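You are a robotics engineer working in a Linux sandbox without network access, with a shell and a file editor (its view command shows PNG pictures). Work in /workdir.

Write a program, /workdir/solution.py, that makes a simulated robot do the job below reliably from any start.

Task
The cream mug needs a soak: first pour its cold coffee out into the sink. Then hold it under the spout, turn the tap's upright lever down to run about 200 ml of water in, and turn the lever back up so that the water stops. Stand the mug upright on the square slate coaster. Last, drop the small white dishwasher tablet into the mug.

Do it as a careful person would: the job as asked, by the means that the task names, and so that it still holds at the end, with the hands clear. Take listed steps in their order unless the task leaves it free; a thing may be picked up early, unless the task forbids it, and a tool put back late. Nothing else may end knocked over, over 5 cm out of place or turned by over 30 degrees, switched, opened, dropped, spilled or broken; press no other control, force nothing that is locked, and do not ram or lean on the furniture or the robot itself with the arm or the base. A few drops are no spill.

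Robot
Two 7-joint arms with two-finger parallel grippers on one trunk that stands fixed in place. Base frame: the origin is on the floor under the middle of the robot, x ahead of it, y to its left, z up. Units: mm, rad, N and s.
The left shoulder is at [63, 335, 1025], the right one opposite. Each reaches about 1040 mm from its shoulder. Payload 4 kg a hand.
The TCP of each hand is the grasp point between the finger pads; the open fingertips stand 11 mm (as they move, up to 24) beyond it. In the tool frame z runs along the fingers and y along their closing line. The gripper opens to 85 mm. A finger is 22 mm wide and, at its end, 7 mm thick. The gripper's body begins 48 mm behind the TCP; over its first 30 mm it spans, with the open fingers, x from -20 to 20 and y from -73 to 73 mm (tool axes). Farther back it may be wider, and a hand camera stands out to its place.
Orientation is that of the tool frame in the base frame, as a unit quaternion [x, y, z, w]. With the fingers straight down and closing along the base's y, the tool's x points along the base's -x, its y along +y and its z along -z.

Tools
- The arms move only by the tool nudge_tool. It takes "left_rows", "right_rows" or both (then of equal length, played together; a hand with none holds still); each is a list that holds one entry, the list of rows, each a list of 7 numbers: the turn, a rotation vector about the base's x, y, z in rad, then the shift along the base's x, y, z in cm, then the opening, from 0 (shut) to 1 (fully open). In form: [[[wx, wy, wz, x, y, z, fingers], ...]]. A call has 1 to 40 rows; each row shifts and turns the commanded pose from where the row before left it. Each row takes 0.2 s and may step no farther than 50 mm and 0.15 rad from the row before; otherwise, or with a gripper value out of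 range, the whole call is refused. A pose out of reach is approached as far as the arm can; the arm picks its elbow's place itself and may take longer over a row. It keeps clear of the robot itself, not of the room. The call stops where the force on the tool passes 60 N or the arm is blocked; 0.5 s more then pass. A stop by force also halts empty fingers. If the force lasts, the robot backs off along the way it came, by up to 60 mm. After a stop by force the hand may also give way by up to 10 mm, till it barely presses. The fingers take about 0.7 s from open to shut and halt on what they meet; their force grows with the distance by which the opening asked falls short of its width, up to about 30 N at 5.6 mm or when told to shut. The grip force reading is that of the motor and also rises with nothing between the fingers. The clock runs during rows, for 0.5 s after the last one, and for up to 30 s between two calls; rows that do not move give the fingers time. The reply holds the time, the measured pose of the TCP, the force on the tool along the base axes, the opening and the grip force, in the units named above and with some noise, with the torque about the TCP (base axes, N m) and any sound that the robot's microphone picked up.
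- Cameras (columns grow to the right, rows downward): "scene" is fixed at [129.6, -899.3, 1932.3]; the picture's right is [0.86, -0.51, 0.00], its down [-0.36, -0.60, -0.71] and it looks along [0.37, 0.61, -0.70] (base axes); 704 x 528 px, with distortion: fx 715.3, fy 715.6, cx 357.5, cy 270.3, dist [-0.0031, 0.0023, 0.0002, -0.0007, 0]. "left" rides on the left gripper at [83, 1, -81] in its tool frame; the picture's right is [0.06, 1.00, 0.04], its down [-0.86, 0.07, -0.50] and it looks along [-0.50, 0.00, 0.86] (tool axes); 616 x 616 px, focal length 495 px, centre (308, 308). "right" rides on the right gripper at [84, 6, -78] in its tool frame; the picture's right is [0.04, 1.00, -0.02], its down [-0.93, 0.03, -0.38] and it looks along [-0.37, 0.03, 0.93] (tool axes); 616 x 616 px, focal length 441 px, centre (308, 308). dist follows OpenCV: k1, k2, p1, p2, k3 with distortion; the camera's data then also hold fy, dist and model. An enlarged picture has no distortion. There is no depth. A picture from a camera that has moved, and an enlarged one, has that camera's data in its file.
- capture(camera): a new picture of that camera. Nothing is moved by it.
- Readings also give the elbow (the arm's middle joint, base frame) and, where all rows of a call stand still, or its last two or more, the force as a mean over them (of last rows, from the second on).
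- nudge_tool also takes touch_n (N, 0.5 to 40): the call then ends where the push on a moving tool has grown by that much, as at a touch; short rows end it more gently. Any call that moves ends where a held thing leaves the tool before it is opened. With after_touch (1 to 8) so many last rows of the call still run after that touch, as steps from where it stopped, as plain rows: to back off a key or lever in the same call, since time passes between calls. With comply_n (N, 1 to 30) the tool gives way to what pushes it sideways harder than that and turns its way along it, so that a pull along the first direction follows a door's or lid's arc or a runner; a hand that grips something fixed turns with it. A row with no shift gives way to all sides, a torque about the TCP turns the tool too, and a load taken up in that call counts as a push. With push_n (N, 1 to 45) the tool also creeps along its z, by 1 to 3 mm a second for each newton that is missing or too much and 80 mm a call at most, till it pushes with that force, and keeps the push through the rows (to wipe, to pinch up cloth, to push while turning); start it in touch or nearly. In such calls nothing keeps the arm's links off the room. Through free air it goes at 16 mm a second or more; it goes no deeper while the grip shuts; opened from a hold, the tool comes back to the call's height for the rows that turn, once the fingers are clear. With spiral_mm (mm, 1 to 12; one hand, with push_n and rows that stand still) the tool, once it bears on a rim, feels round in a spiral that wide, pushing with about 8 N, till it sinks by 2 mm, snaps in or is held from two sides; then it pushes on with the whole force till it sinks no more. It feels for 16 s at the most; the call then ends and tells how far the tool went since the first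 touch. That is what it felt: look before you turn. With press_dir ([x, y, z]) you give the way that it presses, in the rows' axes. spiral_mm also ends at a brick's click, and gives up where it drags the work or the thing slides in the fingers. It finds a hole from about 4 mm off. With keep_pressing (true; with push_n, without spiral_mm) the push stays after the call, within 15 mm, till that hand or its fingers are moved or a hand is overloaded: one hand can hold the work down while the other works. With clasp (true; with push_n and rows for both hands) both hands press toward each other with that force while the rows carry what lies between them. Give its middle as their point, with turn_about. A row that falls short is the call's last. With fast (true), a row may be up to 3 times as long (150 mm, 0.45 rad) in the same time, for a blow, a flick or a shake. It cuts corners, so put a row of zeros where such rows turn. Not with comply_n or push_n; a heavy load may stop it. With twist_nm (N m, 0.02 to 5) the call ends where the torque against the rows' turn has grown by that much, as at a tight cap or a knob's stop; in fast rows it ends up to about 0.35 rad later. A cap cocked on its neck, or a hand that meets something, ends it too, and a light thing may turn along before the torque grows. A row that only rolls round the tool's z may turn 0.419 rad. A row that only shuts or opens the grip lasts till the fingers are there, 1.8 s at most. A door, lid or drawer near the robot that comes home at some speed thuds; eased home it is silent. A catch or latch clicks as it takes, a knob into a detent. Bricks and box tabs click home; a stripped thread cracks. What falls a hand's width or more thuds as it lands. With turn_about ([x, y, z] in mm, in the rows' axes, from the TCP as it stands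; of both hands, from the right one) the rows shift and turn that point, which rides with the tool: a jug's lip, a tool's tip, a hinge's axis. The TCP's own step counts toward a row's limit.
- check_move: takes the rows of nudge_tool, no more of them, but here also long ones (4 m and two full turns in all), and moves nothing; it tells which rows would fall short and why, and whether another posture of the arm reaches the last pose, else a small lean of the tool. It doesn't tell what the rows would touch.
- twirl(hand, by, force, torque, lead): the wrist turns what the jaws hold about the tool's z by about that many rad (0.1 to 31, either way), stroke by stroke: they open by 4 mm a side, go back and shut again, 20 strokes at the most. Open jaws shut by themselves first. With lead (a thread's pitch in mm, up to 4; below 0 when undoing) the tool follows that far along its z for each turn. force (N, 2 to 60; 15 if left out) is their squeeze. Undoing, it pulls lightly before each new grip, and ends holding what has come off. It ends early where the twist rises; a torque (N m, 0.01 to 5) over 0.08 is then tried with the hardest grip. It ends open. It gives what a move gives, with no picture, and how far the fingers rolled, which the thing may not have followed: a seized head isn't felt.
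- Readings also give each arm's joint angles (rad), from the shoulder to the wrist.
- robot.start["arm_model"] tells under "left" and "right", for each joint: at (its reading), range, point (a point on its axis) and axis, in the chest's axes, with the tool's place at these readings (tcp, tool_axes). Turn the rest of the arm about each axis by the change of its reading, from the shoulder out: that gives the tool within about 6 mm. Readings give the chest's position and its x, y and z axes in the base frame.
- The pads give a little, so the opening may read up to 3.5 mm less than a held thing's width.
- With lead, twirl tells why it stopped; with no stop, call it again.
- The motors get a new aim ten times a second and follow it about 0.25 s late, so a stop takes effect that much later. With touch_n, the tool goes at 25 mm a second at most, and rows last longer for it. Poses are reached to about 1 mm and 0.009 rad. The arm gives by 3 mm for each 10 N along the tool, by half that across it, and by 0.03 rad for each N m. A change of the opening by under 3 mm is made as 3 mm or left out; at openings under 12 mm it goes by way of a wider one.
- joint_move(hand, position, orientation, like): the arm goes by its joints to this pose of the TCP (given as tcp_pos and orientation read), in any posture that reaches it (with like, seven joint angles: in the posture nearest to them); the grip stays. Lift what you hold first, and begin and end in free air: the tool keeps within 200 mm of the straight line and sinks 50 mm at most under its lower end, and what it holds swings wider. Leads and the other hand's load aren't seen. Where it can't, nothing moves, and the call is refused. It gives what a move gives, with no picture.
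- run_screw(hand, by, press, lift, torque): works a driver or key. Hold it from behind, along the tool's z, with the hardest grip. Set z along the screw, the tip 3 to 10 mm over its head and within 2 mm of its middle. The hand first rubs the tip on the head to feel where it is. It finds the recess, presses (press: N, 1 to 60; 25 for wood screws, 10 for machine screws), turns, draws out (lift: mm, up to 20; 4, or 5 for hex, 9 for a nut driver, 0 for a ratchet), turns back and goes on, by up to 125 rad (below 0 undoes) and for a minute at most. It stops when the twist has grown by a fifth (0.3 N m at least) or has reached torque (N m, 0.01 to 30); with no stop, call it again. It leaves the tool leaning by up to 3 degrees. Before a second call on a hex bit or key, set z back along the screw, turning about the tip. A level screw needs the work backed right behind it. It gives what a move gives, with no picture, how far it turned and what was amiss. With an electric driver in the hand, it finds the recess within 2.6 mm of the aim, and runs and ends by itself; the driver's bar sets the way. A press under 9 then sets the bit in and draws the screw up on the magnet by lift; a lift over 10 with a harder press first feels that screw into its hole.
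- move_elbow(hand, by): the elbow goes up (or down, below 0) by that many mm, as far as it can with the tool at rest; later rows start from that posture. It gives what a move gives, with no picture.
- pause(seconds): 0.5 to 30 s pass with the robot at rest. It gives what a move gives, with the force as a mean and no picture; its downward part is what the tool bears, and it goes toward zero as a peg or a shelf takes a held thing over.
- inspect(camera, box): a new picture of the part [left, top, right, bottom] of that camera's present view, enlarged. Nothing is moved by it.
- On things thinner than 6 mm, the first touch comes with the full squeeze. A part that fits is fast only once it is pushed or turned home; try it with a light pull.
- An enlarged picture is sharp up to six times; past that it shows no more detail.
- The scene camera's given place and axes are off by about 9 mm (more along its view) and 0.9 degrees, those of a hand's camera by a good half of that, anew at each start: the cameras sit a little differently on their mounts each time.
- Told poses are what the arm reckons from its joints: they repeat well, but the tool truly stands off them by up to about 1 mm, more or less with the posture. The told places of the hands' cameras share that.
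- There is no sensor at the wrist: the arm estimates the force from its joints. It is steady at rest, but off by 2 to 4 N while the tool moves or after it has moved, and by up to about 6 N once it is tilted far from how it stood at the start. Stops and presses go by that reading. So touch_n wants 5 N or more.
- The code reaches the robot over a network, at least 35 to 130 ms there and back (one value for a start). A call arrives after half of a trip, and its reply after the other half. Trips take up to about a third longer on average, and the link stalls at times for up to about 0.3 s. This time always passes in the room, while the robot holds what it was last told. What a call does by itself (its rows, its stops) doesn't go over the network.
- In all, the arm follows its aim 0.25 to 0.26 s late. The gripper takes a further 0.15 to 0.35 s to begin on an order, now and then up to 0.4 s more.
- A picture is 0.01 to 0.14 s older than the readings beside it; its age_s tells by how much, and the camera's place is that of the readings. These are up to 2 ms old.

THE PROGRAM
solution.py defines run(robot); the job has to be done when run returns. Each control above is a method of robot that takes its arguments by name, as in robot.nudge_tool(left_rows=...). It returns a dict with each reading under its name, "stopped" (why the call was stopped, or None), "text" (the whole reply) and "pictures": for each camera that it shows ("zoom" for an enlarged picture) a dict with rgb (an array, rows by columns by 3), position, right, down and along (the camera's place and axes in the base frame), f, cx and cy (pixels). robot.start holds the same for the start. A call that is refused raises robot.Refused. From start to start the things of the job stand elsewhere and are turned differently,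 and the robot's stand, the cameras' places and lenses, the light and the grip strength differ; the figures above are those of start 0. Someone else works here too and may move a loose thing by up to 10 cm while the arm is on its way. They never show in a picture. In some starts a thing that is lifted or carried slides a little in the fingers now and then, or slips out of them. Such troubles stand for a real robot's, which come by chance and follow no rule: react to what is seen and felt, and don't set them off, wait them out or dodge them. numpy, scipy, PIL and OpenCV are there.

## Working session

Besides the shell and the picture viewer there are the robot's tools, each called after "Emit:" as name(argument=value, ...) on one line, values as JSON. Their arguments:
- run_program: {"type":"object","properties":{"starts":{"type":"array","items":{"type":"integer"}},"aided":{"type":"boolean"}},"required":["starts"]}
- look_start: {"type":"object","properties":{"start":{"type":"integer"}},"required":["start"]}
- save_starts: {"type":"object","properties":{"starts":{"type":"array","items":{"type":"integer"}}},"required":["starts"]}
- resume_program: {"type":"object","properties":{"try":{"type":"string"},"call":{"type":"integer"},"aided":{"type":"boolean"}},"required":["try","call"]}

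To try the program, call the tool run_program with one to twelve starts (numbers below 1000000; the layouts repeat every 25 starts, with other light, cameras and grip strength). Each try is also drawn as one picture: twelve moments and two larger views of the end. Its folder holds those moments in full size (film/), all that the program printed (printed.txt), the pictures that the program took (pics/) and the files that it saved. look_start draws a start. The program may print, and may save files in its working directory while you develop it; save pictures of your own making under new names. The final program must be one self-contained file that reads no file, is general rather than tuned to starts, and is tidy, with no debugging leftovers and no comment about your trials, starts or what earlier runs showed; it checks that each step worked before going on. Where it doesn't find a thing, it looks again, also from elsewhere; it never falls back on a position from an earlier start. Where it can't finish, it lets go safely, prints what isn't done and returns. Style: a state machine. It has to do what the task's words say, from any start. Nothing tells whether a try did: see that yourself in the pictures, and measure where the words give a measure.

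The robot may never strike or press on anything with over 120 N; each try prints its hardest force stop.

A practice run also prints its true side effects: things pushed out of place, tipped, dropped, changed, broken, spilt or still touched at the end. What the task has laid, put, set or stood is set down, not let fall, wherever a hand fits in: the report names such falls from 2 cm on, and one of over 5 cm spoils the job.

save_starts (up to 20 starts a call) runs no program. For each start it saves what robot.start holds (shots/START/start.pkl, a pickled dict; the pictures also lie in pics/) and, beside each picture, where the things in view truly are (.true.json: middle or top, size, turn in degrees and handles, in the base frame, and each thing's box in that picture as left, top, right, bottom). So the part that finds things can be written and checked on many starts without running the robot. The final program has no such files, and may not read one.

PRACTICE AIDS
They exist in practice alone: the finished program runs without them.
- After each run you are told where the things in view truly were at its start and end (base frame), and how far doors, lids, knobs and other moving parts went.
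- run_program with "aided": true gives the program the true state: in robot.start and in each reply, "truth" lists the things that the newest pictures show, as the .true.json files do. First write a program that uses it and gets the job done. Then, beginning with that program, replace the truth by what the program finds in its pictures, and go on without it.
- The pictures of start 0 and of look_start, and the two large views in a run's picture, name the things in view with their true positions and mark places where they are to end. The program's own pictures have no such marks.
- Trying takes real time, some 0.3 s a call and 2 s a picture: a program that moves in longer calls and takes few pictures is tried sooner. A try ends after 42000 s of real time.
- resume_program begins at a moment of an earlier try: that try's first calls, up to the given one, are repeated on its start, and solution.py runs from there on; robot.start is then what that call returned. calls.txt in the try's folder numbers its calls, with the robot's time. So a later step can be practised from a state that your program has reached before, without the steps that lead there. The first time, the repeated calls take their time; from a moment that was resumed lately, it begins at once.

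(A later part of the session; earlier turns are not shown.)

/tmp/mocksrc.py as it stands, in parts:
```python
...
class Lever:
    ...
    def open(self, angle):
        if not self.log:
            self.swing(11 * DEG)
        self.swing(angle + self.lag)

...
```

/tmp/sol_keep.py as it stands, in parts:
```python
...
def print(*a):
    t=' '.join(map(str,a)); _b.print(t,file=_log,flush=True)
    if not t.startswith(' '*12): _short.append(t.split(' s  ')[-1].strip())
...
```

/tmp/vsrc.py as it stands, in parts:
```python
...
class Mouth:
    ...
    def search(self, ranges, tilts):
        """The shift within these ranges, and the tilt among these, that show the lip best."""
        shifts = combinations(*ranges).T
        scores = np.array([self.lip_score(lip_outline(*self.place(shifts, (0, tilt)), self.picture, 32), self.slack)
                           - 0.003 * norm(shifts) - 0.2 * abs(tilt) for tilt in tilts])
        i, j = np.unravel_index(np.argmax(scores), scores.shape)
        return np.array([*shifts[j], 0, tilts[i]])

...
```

```bash
cd /workdir && cut -c1-200 runs/023_start122/log.txt | sed -n '/POUR/,/CHECK_MUG/p' | grep -v "snap" | head -150
```

```text
 141.1 s  POUR
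            over the bowl: left #0/40 at [ -9. -39.  65.] az -43 pitch 30 err 0.9 q [-0.1  0.9 -0.8  1.6 -0.2 -0.2  0.8]
               . inside 0.87 0.94 [  0.2  -0.  -10.2] [-0.3 -1.6] 74 0.98
               . inside 0.87 0.74 [-0.3  1.3 -1.8] [-1.1  9.4] 7 0.03
 173.8 s  CARRY_MUG
               . inside 0.86 0.77 [-0.2 -0.3  0.7] [-0.  0.] 7 0.04
 173.8 s  FILL
            under the spout: left #0/27 at [28.  3. 32.] az -13 pitch 38 err 1.8 q [ 0.5  0.8  0.1  1.5 -1.1 -0.2  0.9]
               . inside 0.88 0.83 [ 1.  -1.1  0.5] [0.4 0.3] 4 0.04
          the mug holds 0 ml
            to the lever: right #0/13 at [ 115. -174.  191.] az 43 pitch 0 err 1.2 q [-0.6  1.5 -1.6  1.3 -0.1  0.   1.6]
               . inside 0.88 0.83 [-0.1  0.3 -0.1] [0.  0.1] 4 0.04
            swing t 205.7 aim 11.0 angle 7.4 F [14.5  2.2  0.7] w 12.6
            swing t 206.7 aim 18.6 angle 13.8 F [14.4  1.8  1.1] w 11.8
               . inside 0.84 0.84 [ 0.1 -0.1  0.1] [-0.2 -0.1] 19 0.08
               . inside 0.84 0.8 [-0.1  0.1 -0. ] [0.1 0. ] 63 0.2
               . inside 0.85 0.77 [-0.4 -0.2  0. ] [ 0.4 -1.1] 109 0.24
            swing t 214.9 aim -2.8 angle 6.5 F [-19.3  -6.3   0.1] w 10.7
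            swing t 215.8 aim -5.8 angle 3.5 F [-18.3  -5.7   0.4] w 10.7
            swing t 216.6 aim -8.8 angle 2.7 F [-21.4  -4.8   1.2] w 10.7
            swing t 217.6 aim -11.8 angle 2.0 F [-20.6  -3.2   1. ] w 10.7
            swing t 218.5 aim -14.8 angle 0.7 F [-22.5  -2.4   1.9] w 10.7
            swing t 219.3 aim -17.3 angle -0.2 F [-24.1  -2.4   2.9] w 11.1
            swing t 220.5 aim -7.0 angle 0.8 F [13.6  9.5  1.2] w 10.7
            flow 96 swept 2.156
               . inside 0.87 0.85 [ 0.1 -0.4  0.1] [-0.1  0.3] 210 0.17
          the mug holds 210 ml
               . lever turn 1.1
          the lever is not quite upright
 225.3 s  RECOVER
            to the lever: right #1/12 at [ 116. -174.  204.] az 43 pitch 5 err 0.5 q [-0.2  0.9 -0.3  1.3 -1.9  0.8  2.4]
            swing t 245.8 aim 0.0 angle 0.0 F [ 2.9 -0.3  0.7] w 11.1
            swing t 246.6 aim -2.0 angle -0.0 F [-6.1 -2.7  0.5] w 11.1
            swing t 247.4 aim -4.0 angle -0.2 F [-15.4  -5.    0.7] w 11.1
            swing t 248.3 aim -6.0 angle -0.4 F [-20.2  -5.4   1.1] w 11.1
            swing t 249.1 aim -8.0 angle -0.5 F [-21.   -4.5   1.6] w 11.1
            swing t 250.0 aim -10.0 angle -0.7 F [-22.3  -4.1   1.8] w 10.7
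            swing t 250.8 aim -12.0 angle -1.6 F [-22.8  -3.1   1.5] w 11.1
            swing t 251.7 aim -14.0 angle -1.4 F [-22.5  -0.7   1.4] w 11.1
            swing t 252.5 aim -16.0 angle -1.4 F [-25.9  -0.2   1.7] w 10.7
            swing t 253.3 aim -18.0 angle -1.5 F [-26.7   1.4   2.1] w 11.1
            swing t 254.2 aim -20.0 angle -1.3 F [-15.2   9.6   2. ] w 13.3
            swing t 255.0 aim -22.0 angle -2.0 F [-16.8   9.    1.8] w 11.1
            swing t 256.4 aim -10.0 angle 2.7 F [20.9 18.5 -3. ] w 10.7
               . lever turn 4.0
          the lever is not quite upright
 260.7 s  RECOVER
            to the lever: right #0/12 at [ 115. -175.  189.] az 43 pitch 0 err 0.7 q [-0.6  1.5 -1.6  1.4 -0.  -0.   1.5]
            swing t 298.4 aim 2.0 angle 2.9 F [-6.2  0.1 -0.6] w 10.7
            swing t 299.3 aim -1.0 angle 2.7 F [-16.9  -4.2  -0.4] w 10.7
            swing t 300.1 aim -4.0 angle 1.1 F [-20.3  -5.   -0.4] w 10.7
            swing t 301.0 aim -6.9 angle 0.6 F [-21.7  -2.7  -0.2] w 10.7
            swing t 301.8 aim -9.4 angle 0.1 F [-23.3  -2.8   0.4] w 10.7
            swing t 302.7 aim -11.4 angle -1.0 F [-22.8  -2.3   0.1] w 10.7
            swing t 303.5 aim -13.4 angle -2.1 F [-23.6  -1.3   0.7] w 11.1
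            swing t 304.5 aim -6.6 angle -1.9 F [ 3.6  7.1 -0.6] w 11.1
               . lever turn -0.4
 322.3 s  CARRY_MUG
               . inside 0.85 0.68 [ 0.1  0.3 -0.6] [-0.3 -0.7] 285 -0.05
 322.3 s  SET_DOWN
               . coaster True [(14, 0.99, array([ 155., -369.,    6.])), (-7, 0.33, array([ 184., -392.,    6.])), (-7, 0.32, array([ 130., -402.,    6.]))]
               . tablet True [(14, 0.68, array([-189., -325.,   16.])), (9, 0.58, array([-191., -329.,   26.])), (8, 0.55, array([-191., -328.,   36.]))]
            to stand the mug down: left #0/25 at [ -70. -268.  141.] az -21 pitch 36 err 1.3 q [ 1.   0.8  0.3  1.1  0.5  0.5 -0.9]
               . inside 0.86 0.58 [ 0.2 -0.2 -4.5] [1.2 1.3] 74 0.07
               . coaster True [(29, 1.0, array([ 154., -371.,    6.])), (-12, 0.4, array([ 131., -401.,    6.])), (-13, 0.39, array([ 125., -348.,    6.]))]
               . tablet True [(16, 0.72, array([-189., -325.,   16.])), (10, 0.59, array([-191., -329.,   26.])), (8, 0.56, array([-191., -328.,   36.]))]
            !! 349.7 nudge_tool stopped in row 12 (left hand): the force on the tool changed by as much as was asked; the commanded pose now lies on the row's line, as far along as the tool got
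               . mug True [(30, 0.88, array([ -67., -271.,    0.])), (-15, 0.24, array([ -42., -274.,    0.]))]
 354.1 s  PICK_MUG
            to the mug: right #0/12 at [-207. -219.  158.] az -21 pitch 20 err 0.5 q [ 0.1  0.6 -1.   2.2  1.8  1.6 -2.5]
               . mug True [(32, 0.89, array([ -68., -270.,    1.])), (-16, 0.24, array([ -67., -248.,   -0.]))]
               . mug True [(33, 0.9, array([ -67., -270.,    0.])), (-19, 0.18, array([ -87., -255.,    1.]))]
               . inside 0.91 0.42 [-0.1  0.4  0.5] [ 0.  -0.6] 89 0.03
               . inside 0.9 0.38 [-0.1  0.1  0.8] [-0.   0.1] 85 0.04
               . inside 0.91 0.43 [-0.1 -0.5 -0.7] [ 0.  -0.1] 89 0.07
 390.1 s  CARRY_MUG
               . inside 0.9 0.43 [ 0.9  0.4 -0.2] [0. 0.] 88 0.05
 390.1 s  SET_DOWN
               . coaster True [(14, 0.99, array([ 155., -369.,    6.])), (-8, 0.31, array([ 131., -401.,    6.])), (-13, 0.15, array([ 136., -344.,    6.]))]
               . tablet True [(17, 0.73, array([-189., -325.,   16.])), (9, 0.58, array([-191., -329.,   26.])), (8, 0.55, array([-191., -328.,   36.]))]
            to stand the mug down: right #1/25 at [ 152. -369.  125.] az -11 pitch 19 err 0.6 q [-0.3  1.  -0.7  1.4  2.4  0.7 -2. ]
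               . inside 0.94 0.39 [-0.6  0.2  0.4] [-0.3 -0.1] 96 0.05
               . coaster True [(5, 0.98, array([ 155., -369.,    6.])), (0, 0.12, array([ 186., -339.,    6.])), (0, 0.0, array([ 174., -338.,    6.]))]
               . tablet True [(15, 0.7, array([-189., -325.,   16.])), (9, 0.58, array([-192., -328.,   26.])), (7, 0.55, array([-191., -328.,   36.]))]
            !! 410.9 nudge_tool stopped in row 11 (right hand): the force on the tool changed by as much as was asked; the commanded pose now lies on the row's line, as far along as the tool got
 415.2 s  CHECK_MUG
```

View /workdir/runs/023_start122/film.png

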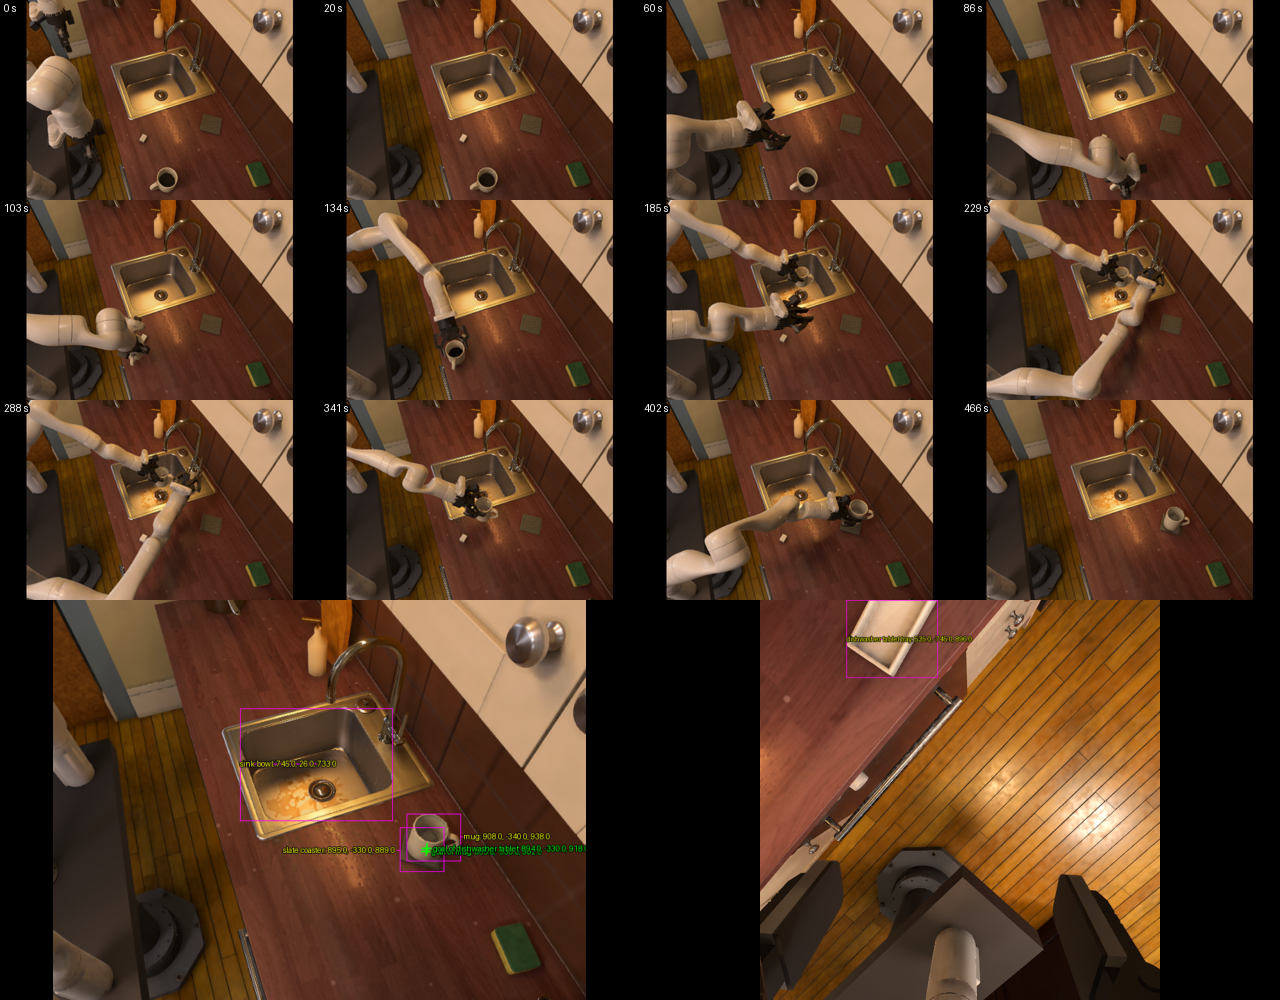

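```bash
cd /workdir && cat > dev/sw.py <<'EOF'
import re,glob,sys,numpy as np
for d in sorted(glob.glob('/workdir/runs/'+sys.argv[1]+'_*')):
    try: L=open(d+'/log.txt').read().split('\n')
    except: continue
    out=[];az=0
    for l in L:
        m=re.search(r'to the lever: (\w+).*az (-?\d+) pitch (\d+).*q (\[.*\])',l)
        if m: az=np.radians(float(m[2])); out.append(f'\n   {m[1]} az{m[2]} p{m[3]} {m[4]}\n      ')
        m=re.search(r'aim (\S+) angle (\S+) F \[(.*)\]',l)
        if m:
            F=np.array(m[3].split(),float); z=F[0]*np.cos(az)+F[1]*np.sin(az); y=F[0]*np.sin(az)-F[1]*np.cos(az)
            out.append(f'{float(m[1]):.0f}/{m[2]}:u{F[0]:.0f},z{z:.0f},y{y:.0f} ')
    print(d[-12:],''.join(out[:int(sys.argv[2])]))
EOF
python3 dev/sw.py '02[023]' 14
```

```text
020_start101 
   right az40 p0 [ 0.1  0.9  0.1  1.3 -2.2  1.   2.4]
      11/8.3:u13,z11,y7 18/14.4:u17,z14,y9 -2/4.9:u-26,z-25,y-11 -5/2.1:u-28,z-27,y-11 -8/0.2:u-32,z-30,y-14 -10/-0.6:u-44,z-42,y-19 -4/-0.5:u-11,z-11,y-4 
020_start108 
   right az34 p0 [-0.3  1.3 -1.3  1.3  0.6 -0.3  0.6]
      11/9.4:u9,z7,y4 17/15.2:u11,z9,y6 -0/3.1:u-23,z-24,y-6 -3/0.4:u-24,z-25,y-5 -6/-0.8:u-36,z-37,y-10 -3/-0.6:u-16,z-17,y-4 
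020_start109 
   left az40 p0 [ 0.   1.1 -0.5  0.8 -1.2 -1.8  1.3]
      11/8.8:u10,z6,y8 17/14.3:u11,z7,y9 -2/3.4:u-26,z-17,y-20 -5/1.2:u-28,z-19,y-21 -8/-0.2:u-36,z-24,y-27 -3/-0.1:u-15,z-12,y-10 
   left az40 p0 [-0.   1.1 -0.5  0.8 -1.2 -1.8  1.2]
      11/8.9:u10,z7,y8 8/9.0:u-4,z-2,y-4 -1/3.8:u-23,z-14,y-19 -4/1.7:u-26,z-16,y-21 -7/-0.1:u-31,z-20,y-24 -3/-0.1:u-13,z-9,y-10 
020_start110 
   right az43 p0 [ 0.   0.9  0.2  1.3 -2.2  1.1  2.3]
      11/6.5:u22,z18,y13 20/14.1:u22,z18,y12 -4/2.8:u-30,z-27,y-15 -7/-0.1:u-31,z-28,y-15 -3/-0.0:u-8,z-8,y-3 
020_start111 
   left az40 p10 [-0.   0.9 -0.3  1.   1.6  1.8 -1.9]
      11/7.1:u20,z13,y16 19/14.6:u20,z11,y19 -3/4.3:u-29,z-20,y-21 -6/1.8:u-32,z-22,y-23 -9/-0.1:u-33,z-23,y-24 -4/-0.0:u-10,z-8,y-5 
   left az43 p0 [ 0.   1.1 -0.3  0.9  1.7  1.8 -2. ]
      11/7.0:u18,z9,y16 10/7.0:u14,z8,y11 -2/4.4:u-28,z-16,y-23 -5/2.1:u-29,z-18,y-24 -8/0.1:u-34,z-21,y-28 -10/-0.5:u-39,z-25,y-31 
020_start112 
   right az46 p0 [-1.6  1.4 -1.6  1.8  0.1 -0.1  1.3]
      11/5.9:u18,z16,y10 20/14.2:u18,z15,y11 -5/3.5:u-27,z-27,y-11 -8/1.1:u-29,z-29,y-12 -11/-0.2:u-33,z-31,y-15 -4/-0.1:u-14,z-14,y-6 
   right az46 p0 [-1.4  0.8 -0.8  1.8  1.3 -0.8 -0.4]
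      11/6.2:u20,z18,y10 11/6.2:u17,z16,y9 -4/3.8:u-27,z-24,y-14 -7/1.5:u-28,z-26,y-14 -10/-0.2:u-32,z-28,y-17 -4/-0.2:u-13,z-11,y-7 
022_start115 
   right az31 p0 [ 0.1  0.9 -0.2  1.3  0.7 -0.7 -0.4]
      11/4.6:u30,z29,y9 21/13.4:u33,z32,y11 -7/-0.2:u-51,z-53,y-12 -3/-0.1:u-22,z-22,y-5 
022_start116 
   left az34 p0 [ 0.5  1.2  0.4  0.6  1.2  1.5 -1.8]
      11/6.3:u20,z13,y17 20/13.2:u25,z15,y21 -6/5.2:u-38,z-26,y-28 -8/3.0:u-40,z-28,y-30 -12/1.2:u-42,z-31,y-30 -14/0.4:u-43,z-32,y-29 -15/-0.1:u-43,z-33,y-28 -6/0.0:u-18,z-15,y-9 
   left az34 p0 [ 0.6  1.3  1.   0.6 -2.5 -1.4  1.5]
      11/6.3:u21,z14,y17 11/6.2:u20,z14,y15 -4/3.0:u-23,z-17,y-16 -6/1.9:u-31,z-23,y-22 
022_start117 
   right az37 p0 [-0.1  1.  -0.4  1.3  0.9 -0.7 -0.3]
      11/5.9:u26,z23,y12 20/13.9:u24,z22,y10 -5/2.8:u-43,z-42,y-15 -8/-0.0:u-45,z-44,y-16 -3/-0.0:u-12,z-12,y-5 
022_start118 
   right az34 p0 [-0.2  1.  -0.6  1.3  1.  -0.5 -0.3]
      11/6.3:u19,z18,y7 20/13.6:u23,z22,y9 -5/2.0:u-37,z-36,y-13 -8/-0.1:u-44,z-42,y-16 -3/0.0:u-5,z-5,y-2 
022_start119 
   right az43 p0 [-0.5  1.2 -1.1  1.3 -1.5  0.4  2.6]
      11/5.6:u27,z23,y15 20/14.4:u24,z21,y13 -5/3.6:u-36,z-34,y-16 -8/1.5:u-38,z-36,y-17 -10/-0.1:u-41,z-38,y-20 -4/-0.0:u-15,z-14,y-6 
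022_start120 
   right az46 p0 [-0.6  1.1 -0.7  1.3 -1.7  0.6  2.6]
      11/7.2:u17,z13,y11 19/14.2:u17,z13,y11 -4/4.6:u-21,z-18,y-11 -7/2.4:u-24,z-21,y-13 -10/0.9:u-24,z-20,y-14 -12/-0.4:u-25,z-20,y-16 -5/-0.3:u6,z8,y1 
023_start105 
   left az40 p0 [ 0.4  1.2  0.4  0.7  1.2  1.6 -1.8]
      11/6.9:u18,z11,y15 19/14.2:u18,z10,y17 -3/4.0:u-27,z-19,y-19 -6/1.5:u-29,z-20,y-20 -9/-0.6:u-33,z-22,y-25 -4/-0.4:u-13,z-9,y-10 
   left az40 p0 [ 0.4  1.2  0.2  0.7 -1.8 -1.6  1.3]
      11/7.7:u22,z13,y19 10/7.7:u14,z9,y12 -0/6.0:u-21,z-13,y-17 -3/3.5:u-25,z-17,y-18 -6/1.7:u-27,z-18,y-21 -9/-0.3:u-31,z-22,y-23 
023_start113 
   right az43 p0 [-0.1  0.9  0.2  1.3 -2.1  1.1  2.3]
      11/7.8:u18,z13,y12 18/13.5:u21,z17,y13 -3/4.4:u-30,z-27,y-15 -6/2.2:u-32,z-29,y-15 -9/0.5:u-35,z-32,y-17 -10/-0.4:u-40,z-37,y-19 -4/-0.3:u-12,z-13,y-5 
023_start116 
   left az34 p5 [ 0.5  1.2  0.5  0.6  1.1  1.5 -1.7]
      11/6.1:u22,z14,y17 20/13.2:u27,z18,y23 -5/5.8:u-35,z-25,y-27 -8/3.6:u-40,z-28,y-31 -11/1.9:u-42,z-29,y-31 -13/1.3:u-44,z-33,y-29 -15/0.8:u-44,z-34,y-28 -17/0.1:u-45,z-35,y-28 -18/-0.0:u-45,z-36,y-27 -7/0.1:u-19,z-16,y-11 
   left az34 p0 [ 0.5  1.3  0.6  0.6  1.   1.5 -1.8]
      11/5.8:u22,z15,y18 11/6.0:u23,z15,y19 
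023_start121 
   right az40 p0 [-0.5  1.5 -1.6  1.3  0.2  0.   1.3]
      11/8.7:u10,z7,y7 17/14.7:u10,z6,y8 -1/4.8:u-22,z-23,y-7 -4/1.6:u-23,z-24,y-7 -7/-0.4:u-27,z-26,y-10 -3/-0.4:u-11,z-11,y-4 
023_start122 
   right az43 p0 [-0.6  1.5 -1.6  1.3 -0.1  0.   1.6]
      11/7.4:u14,z12,y8 19/13.8:u14,z12,y9 -3/6.5:u-19,z-18,y-9 -6/3.5:u-18,z-17,y-8 -9/2.7:u-21,z-19,y-11 -12/2.0:u-21,z-17,y-12 -15/0.7:u-22,z-18,y-14 -17/-0.2:u-24,z-19,y-15 -7/0.8:u14,z16,y2 
   right az43 p5 [-0.2  0.9 -0.3  1.3 -1.9  0.8  2.4]
      0/0.0:u3,z2,y2 -2/-0.0:u-6,z-6,y-2 -4/-0.2:u-15,z-15,y-7 
023_start123 
   left az43 p5 [-0.7  0.8 -0.7  1.7 -1.2 -1.8  0.9]
      11/9.7:u9,z6,y6 16/14.2:u9,z6,y7 0/5.2:u-20,z-16,y-12 -3/2.4:u-21,z-16,y-13 -6/0.8:u-25,z-19,y-16 -9/-0.4:u-32,z-25,y-21 -4/-0.3:u-11,z-9,y-7 
   left az43 p5 [-0.7  0.8 -0.7  1.7 -1.2 -1.8  0.8]
      11/9.3:u7,z5,y5 8/9.3:u-6,z-5,y-3 0/5.2:u-20,z-15,y-13 -3/2.7:u-20,z-15,y-13 -6/0.7:u-25,z-19,y-16 
023_start124 
   left az34 p0 [ 0.3  1.2  0.1  0.6 -1.7 -1.6  1.4]
      11/7.3:u16,z10,y13 18/14.0:u19,z12,y16 -2/5.0:u-30,z-21,y-22 -6/2.8:u-30,z-21,y-23 -8/1.0:u-33,z-23,y-24 -11/-0.6:u-37,z-26,y-27 -5/-0.4:u-12,z-10,y-6 
   left az34 p0 [ 0.3  1.2  0.1  0.5 -1.7 -1.6  1.4]
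      11/7.6:u16,z10,y14 9/7.5:u10,z6,y9 -1/3.5:u-18,z-12,y-15 -4/2.2:u-24,z-16,y-18 -7/0.9:u-30,z-21,y-22 
```

```bash
cd /workdir && sed -n '/^class Kitchen/,/^class Obstacles/p' dev/p1_base.py; sed -n '/^class Obstacles/,$p' dev/p1_base.py; grep -n "^def " dev/p1_base.py; python3 dev/sw.py '01[4-9]' 9 | cut -c1-220
```

```text
class Kitchen:
    """The sink's frame: from the bowl's middle at worktop height, u to the wall, v to the left.

    The constants are the proportions of the fittings at scale 1; place, turn and scale are measured.
    """
    origin: np.ndarray
    yaw: float
    scale: float

    HEIGHT, FRONT, WALL = 909.0, -318.0, 310.0
    BOWL_HALF, BOWL_CORNER, BOWL_DEPTH = (185.0, 168.0), 45.0, 170.0
    OUTLET = (43.0, 0.0, 211.0)
    COLUMN_U, ARCH_Z, TUBE = 233.0, 256.0, 12.0
    LEVER_PIVOT, LEVER_GRIP = (233.0, -64.5, 53.0), (233.0, -64.5, 138.0)
    LEVER_ROD = ((233.0, -62.3, 76.0), (233.0, -65.7, 158.0))
    FIXED_BOXES = (
        ((-60, -3000, 520), (400, 3000, 2000)),     # wall cupboards
        ((-365, -3000, -2000), (400, 3000, -260)),  # fronts
        ((-365, -3000, -260), (-300, 3000, -50)),   # their handles
        ((100, 290, 0), (400, 3000, 420)),          # soap and board
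        ((-230, 620, 0), (400, 3000, 200)),         # pot
        ((-170, -3000, 0), (400, -900, 240)),       # toaster
        ((210, -80, 0), (256, 160, 75)),            # tap body and plug
    )

    @property
    def top(self):
        return self.origin[2]

    @property
    def axes(self):
        return rotation(UP * self.yaw)

    def point(self, uvz):
        return self.origin + self.scale * np.asarray(uvz, float) @ self.axes.T

    def local(self, points):
        return (points - self.origin) @ self.axes / self.scale

    def clearance(self, points):
        """Distance from the points to the furniture and the tap (without its lever)."""
        p = self.local(points)
        u, v, z = np.moveaxis(p, -1, 0)
        core = np.array(self.BOWL_HALF) - self.BOWL_CORNER
        in_bowl = self.BOWL_CORNER - box_distance(p[..., :2], -core, core)
        aside = np.maximum(np.maximum(in_bowl + 0.08 * np.minimum(z, 0), self.FRONT - u), 0)
        worktop = np.where(aside > 0, np.hypot(aside, np.maximum(z, 0)), z)
        bend = (self.COLUMN_U - self.OUTLET[0]) / 2
        across = u - self.OUTLET[0] - bend
        ring = np.hypot(across, np.maximum(z - self.ARCH_Z, 0)) - bend
        under = np.where(across < 0, np.maximum(self.OUTLET[2] - z, 0), 0)
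        gaps = [worktop, z + self.BOWL_DEPTH, self.WALL - u, np.sqrt(ring ** 2 + v ** 2 + under ** 2) - self.TUBE]
        gaps += [box_distance(p, low, high) for low, high in self.FIXED_BOXES]
        return self.scale * np.min(gaps, 0)


@dataclass
class Mug:
    foot: np.ndarray    # middle of its underside
    handle: float       # azimuth
    scale: float

    RADIUS, BORE, HEIGHT, FLOOR = 39.0, 34.8, 95.0, 5.5
    LIP, BEAD = 38.15, 2.1      # the lip is a ring of this radius and half thickness
    HANDLE = ((44, 76), (56, 78), (67, 71), (72, 56), (67, 40), (56, 28), (45, 22))   # out from the axis, up

    @property
    def rim(self):
        return self.foot + UP * self.HEIGHT * self.scale

    @property
    def radius(self):
        return self.RADIUS * self.scale

    def handle_points(self, azimuth):
        """The handle's middle line, from the foot, for any array of azimuths."""
        out, up = self.scale * np.array(self.HANDLE, float).T
        return heading(np.asarray(azimuth))[..., None, :] * out[:, None] + UP * up[:, None]

    def posts(self):
        return [(self.rim, self.radius), (self.rim + self.scale * (60 * heading(self.handle) - 10 * UP), 18.0)]


@dataclass
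class Block:
    """A box that lies flat on the worktop."""
    top: np.ndarray     # middle of its upper face
    yaw: float          # azimuth of its first side
    size: np.ndarray

    def posts(self):
        return [(self.top, norm(self.size[:2]) / 2)]


COASTER_SIZE = np.array([98.0, 98.0, 6.0])
TABLET_SIZE = np.array([26.0, 36.0, 16.0])


@dataclass
class Obstacles:
class Obstacles:
    kitchen: Kitchen
    posts: list                 # loose things, as upright cylinders (top, radius)
    balls: np.ndarray = None    # the other arm
    margin: float = 28.0        # what paths are to keep from them all

    def gap(self, balls):
        points = balls[..., :3]
        gaps = [self.kitchen.clearance(points)] + [post_distance(points, *post) for post in self.posts]
        gap = (np.min(gaps, 0) - balls[..., 3]).min(-1)
        return gap if self.balls is None else np.minimum(gap, ball_gap(balls, self.balls))


41:def norm(v):
45:def unit(v):
49:def wrap(angle):
53:def rotation(vector):
57:def turn_between(axes_from, axes_to):
61:def heading(azimuth):
65:def azimuth_of(v):
69:def combinations(*values):
74:def make_pose(position, azimuth, pitch, roll=0.0):
79:def tool_axes(pose):
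88:def moved(pose, shift=0.0, back=0.0, roll=0.0):
96:def from_tool(pose, points):
100:def box_distance(points, low, high):
105:def post_distance(points, top, radius):
111:def ball_gap(balls, others):
s/014_start0 
   right az43 p0 [ 0.1  1.   0.3  1.3 -2.2  1.2  2.3]
      11/6.1:u25,z20,y15 20/14.6:u24,z19,y14 -3/5.3:u-35,z-31,y-18 -4/3.9:u-34,z-30,y-18 -4/3.4:u-34,z-30,y-18 -5/2.5:u-34,z-30,y-18 -6/1.7:u-35,z-31,y-18 -7/1.1:u-36,z-31,y-19 
/014_start13 
   right az43 p0 [-0.1  0.9  0.3  1.4 -2.2  1.2  2.3]
      11/7.5:u18,z15,y11 18/14.9:u19,z15,y12 -2/4.7:u-27,z-25,y-13 -3/3.2:u-27,z-25,y-13 -4/2.2:u-27,z-25,y-13 -6/1.6:u-29,z-26,y-15 -7/0.4:u-31,z-28,y-15 -8/0.1:u-34,z-31,y-17 
s/014_start5 
   left az40 p0 [ 0.4  1.1  0.3  0.7 -1.9 -1.6  1.3]
      11/8.2:u14,z8,y13 18/15.1:u14,z7,y12 -1/5.1:u-23,z-15,y-17 -3/3.2:u-22,z-15,y-16 -5/2.2:u-25,z-16,y-19 -6/1.1:u-27,z-19,y-20 -8/0.1:u-29,z-20,y-22 -9/0.1:u-32,z-22,y-25 
015_start101 
015_start102 
   right az43 p0 [ 0.   0.8  0.1  1.3 -2.2  1.   2.3]
      
015_start103 
   right az28 p0 [-0.2  1.2 -1.2  1.3  0.2 -0.4  0.9]
      
015_start104 
   right az37 p0 [-0.2  1.1 -0.6  1.3  0.9 -0.6 -0.2]
      
015_start106 
   left az40 p0 [-0.   1.1 -0.6  0.9 -1.1 -1.9  1.2]
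      
   left az40 p0 [ 0.   1.1 -0.5  0.9 -1.2 -1.9  1.2]
      
   left az40 p0 [ 0.   1.1 -0.5  0.9 -1.2 -1.8  1.2]
      
   left az40 p0 [ 0.   1.1 -0.5  0.9 -1.2 -1.8  1.2]
      
   left az40 p0 [ 0.1  1.1 -0.2  0.9  1.7  1.7 -2. ]
      
015_start107 
   left az31 p0 [ 0.3  1.2  0.2  0.6  1.4  1.6 -1.8]
      
   left az31 p0 [ 0.3  1.2  0.2  0.6  1.4  1.6 -1.8]
      
015_start108 
015_start109 
015_start110 
015_start111 
015_start112 
015_start114 
   right az40 p0 [ 0.1  0.9  0.3  1.3 -2.3  1.1  2.3]
      
```

```bash
cd /workdir && cut -c1-220 runs/023_start105/log.txt | sed -n '/held thing left/,$p' | head -90
```

```text
            !! 306.9 nudge_tool stopped in row 7 (left hand): the held thing left the tool; the commanded pose is now the measured one
          the left arm stopped: stopped in row 7 (left hand): the held thing left the tool; the commanded pose is now the measured one
 306.9 s  RECOVER
               . snap 37 scene recover-locate
               . mug False [(20, 0.71, array([ -14.,    0., -170.])), (1, 0.13, array([  42., -783.,   -0.]))]
 316.2 s  PICK_MUG
            to the mug: left #0/12 at [-73.  49.  49.] az -40 pitch 60 err 1.0 q [-0.8  0.2 -0.4  2.1 -0.4  0.4  0.8]
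               . snap 38 left pick_mug-see_mug
               . mug True [(14, 0.7, array([ -14.,   -7., -171.])), (-5, 0.34, array([ -32.,   -0., -170.]))]
               . snap 39 left pick_mug-see_mug
               . mug True [(13, 0.78, array([ -16.,   -3., -169.])), (-6, 0.31, array([ -33.,    1., -170.]))]
               . snap 40 left pick_mug-watch_hold
               . inside 0.89 0.81 [-0.3  0.1  2.7] [-0.4  0.1] 202 0.2
               . snap 41 left pick_mug-watch_hold
               . inside 0.88 0.81 [0.2 0.1 0.2] [-0.3  0. ] 202 0.2
               . snap 42 left pick_mug-watch_hold
               . inside 0.86 0.8 [-0.   0.2 -0.2] [0.1 0.2] 201 0.19
 337.9 s  CARRY_MUG
               . snap 43 left carry_mug-watch_hold
               . inside 0.86 0.8 [ 0.  -0.  -0.3] [ 0.1 -0. ] 201 0.18
 337.9 s  SET_DOWN
               . snap 44 scene set_down-notice_moves
               . coaster True [(13, 0.97, array([  26., -278.,    6.])), (-11, 0.21, array([  21., -264.,    6.])), (-11, 0.2, array([  36., -312.,    6.]))]
               . tablet True [(18, 0.77, array([-169., -690.,   16.])), (14, 0.69, array([-172., -691.,   26.])), (3, 0.47, array([-175., -698.,   36.]))]
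            to stand the mug down: left #0/25 at [  25. -276.  129.] az -40 pitch 60 err 1.1 q [ 0.   0.6 -0.1  1.1  0.1  0.9 -0.1]
               . snap 45 left set_down-stand_mug-watch_hold
               . inside 0.89 0.77 [0.2 0.3 0.8] [-0.4  0.1] 203 0.18
               . snap 46 left set_down-stand_mug-notice_moves
               . snap 47 scene set_down-stand_mug-notice_moves
               . coaster True [(9, 0.96, array([  26., -278.,    6.])), (-4, 0.38, array([  63., -285.,    6.])), (-6, 0.19, array([  32., -240.,    6.]))]
               . tablet True [(19, 0.77, array([-169., -690.,   16.])), (15, 0.69, array([-172., -691.,   26.])), (3, 0.46, array([-174., -693.,   36.]))]
            !! 361.0 nudge_tool stopped in row 10 (left hand): the force on the tool changed by as much as was asked; the commanded pose now lies on the row's line, as far along as the tool got
 364.1 s  CHECK_MUG
            to a viewpoint: left #0/20 at [ -26. -218.  197.] az -44 pitch 50 err 0.7 q [-0.1  0.3 -0.1  1.5  0.1  0.6 -0. ]
               . snap 48 left check_mug-look_at
               . mug True [(29, 0.89, array([  30., -279.,    7.])), (3, 0.5, array([  19., -267.,    6.]))]
               . coaster True [(6, 0.89, array([  28., -280.,    6.])), (0, 0.52, array([  25., -309.,    6.])), (-3, 0.39, array([  33., -249.,    6.]))]
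               . inside 0.91 0.74 [ 0.5 -0.3  2.4] [-0.  0.] 200 0.21
 365.8 s  PICK_TABLET
            to the tablet: left #0/2 at [-166. -558.  144.] az -91 pitch 32 err 1.0 q [ 0.   0.9 -0.7  1.   0.   0.4  0.6]
               . snap 49 left pick_tablet
               . tablet True [(17, 0.81, array([-167., -690.,   16.])), (8, 0.59, array([-168., -685.,   36.])), (5, 0.53, array([-163., -685.,   26.]))]
               . snap 50 left pick_tablet
               . tablet True []
               . tablet False [(18, 0.83, array([-171., -773.,   16.])), (8, 0.56, array([-205., -864.,   16.])), (4, 0.5, array([-175., -771.,   26.])), (2, 0.45, array([-172., -758.,   36.]))]
          the tablet is not where it was seen before
 375.4 s  PICK_TABLET
          found no clear way to the tablet
 375.4 s  RECOVER
 387.8 s  CHECK_MUG
            to a viewpoint: left #0/20 at [ -23. -259.  210.] az -14 pitch 60 err 1.9 q [-0.1  0.7 -0.8  0.9  0.9  1.4 -1. ]
               . snap 51 left check_mug-look_at
               . mug True [(18, 0.9, array([  29., -278.,    7.])), (-12, 0.15, array([  29., -238.,    6.]))]
               . inside 0.9 0.72 [0.1 0.  1.9] [ 0. -0.] 203 0.25
 397.4 s  PICK_TABLET
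          found no clear way to the tablet
 397.4 s  RECOVER
 407.6 s  CHECK_MUG
            to a viewpoint: left #0/20 at [ -24. -218.  197.] az -44 pitch 50 err 0.7 q [-0.5  0.5 -0.9  1.5  0.7  0.8 -0.5]
               . snap 52 left check_mug-look_at
               . mug True [(28, 0.89, array([  30., -279.,    7.])), (-7, 0.33, array([  21., -250.,    5.]))]
               . inside 0.91 0.74 [ 0.5 -0.3  2.6] [-0.  0.] 201 0.22
 415.3 s  PICK_TABLET
          found no clear way to the tablet
 415.3 s  RECOVER
 423.4 s  CHECK_MUG
            to a viewpoint: left #0/20 at [ -24. -219.  197.] az -44 pitch 50 err 0.5 q [-0.5  0.5 -0.9  1.5  0.7  0.8 -0.5]
               . snap 53 left check_mug-look_at
               . mug True [(28, 0.88, array([  30., -279.,    7.])), (-6, 0.34, array([  22., -250.,    6.]))]
               . inside 0.91 0.74 [ 0.5 -0.3  2.5] [0. 0.] 200 0.22
 431.1 s  PICK_TABLET
          found no clear way to the tablet
 431.1 s  RECOVER
 439.4 s  CHECK_MUG
            to a viewpoint: left #0/20 at [ -21. -259.  209.] az -14 pitch 60 err 0.7 q [-0.1  0.7 -0.9  0.9  0.9  1.4 -1. ]
               . snap 54 left check_mug-look_at
               . mug True [(18, 0.89, array([  29., -278.,    7.])), (-12, 0.15, array([  21., -238.,    6.]))]
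               . inside 0.9 0.71 [ 0.1 -0.   1.6] [-0. -0.] 203 0.25
 448.9 s  PICK_TABLET
          found no clear way to the tablet
 448.9 s  RECOVER
 458.9 s  CHECK_MUG
            to a viewpoint: left #0/20 at [ -24. -218.  196.] az -44 pitch 50 err 1.1 q [-0.6  0.5 -1.   1.5  0.7  0.8 -0.5]
               . snap 55 left check_mug-look_at
               . mug True [(28, 0.88, array([  30., -279.,    7.])), (-9, 0.29, array([  24., -245.,    6.]))]
               . inside 0.9 0.74 [ 0.4 -0.3  2.3] [0. 0.] 200 0.22
 466.8 s  PICK_TABLET
          found no clear way to the tablet
 466.8 s  RECOVER
 475.1 s  CHECK_MUG
```

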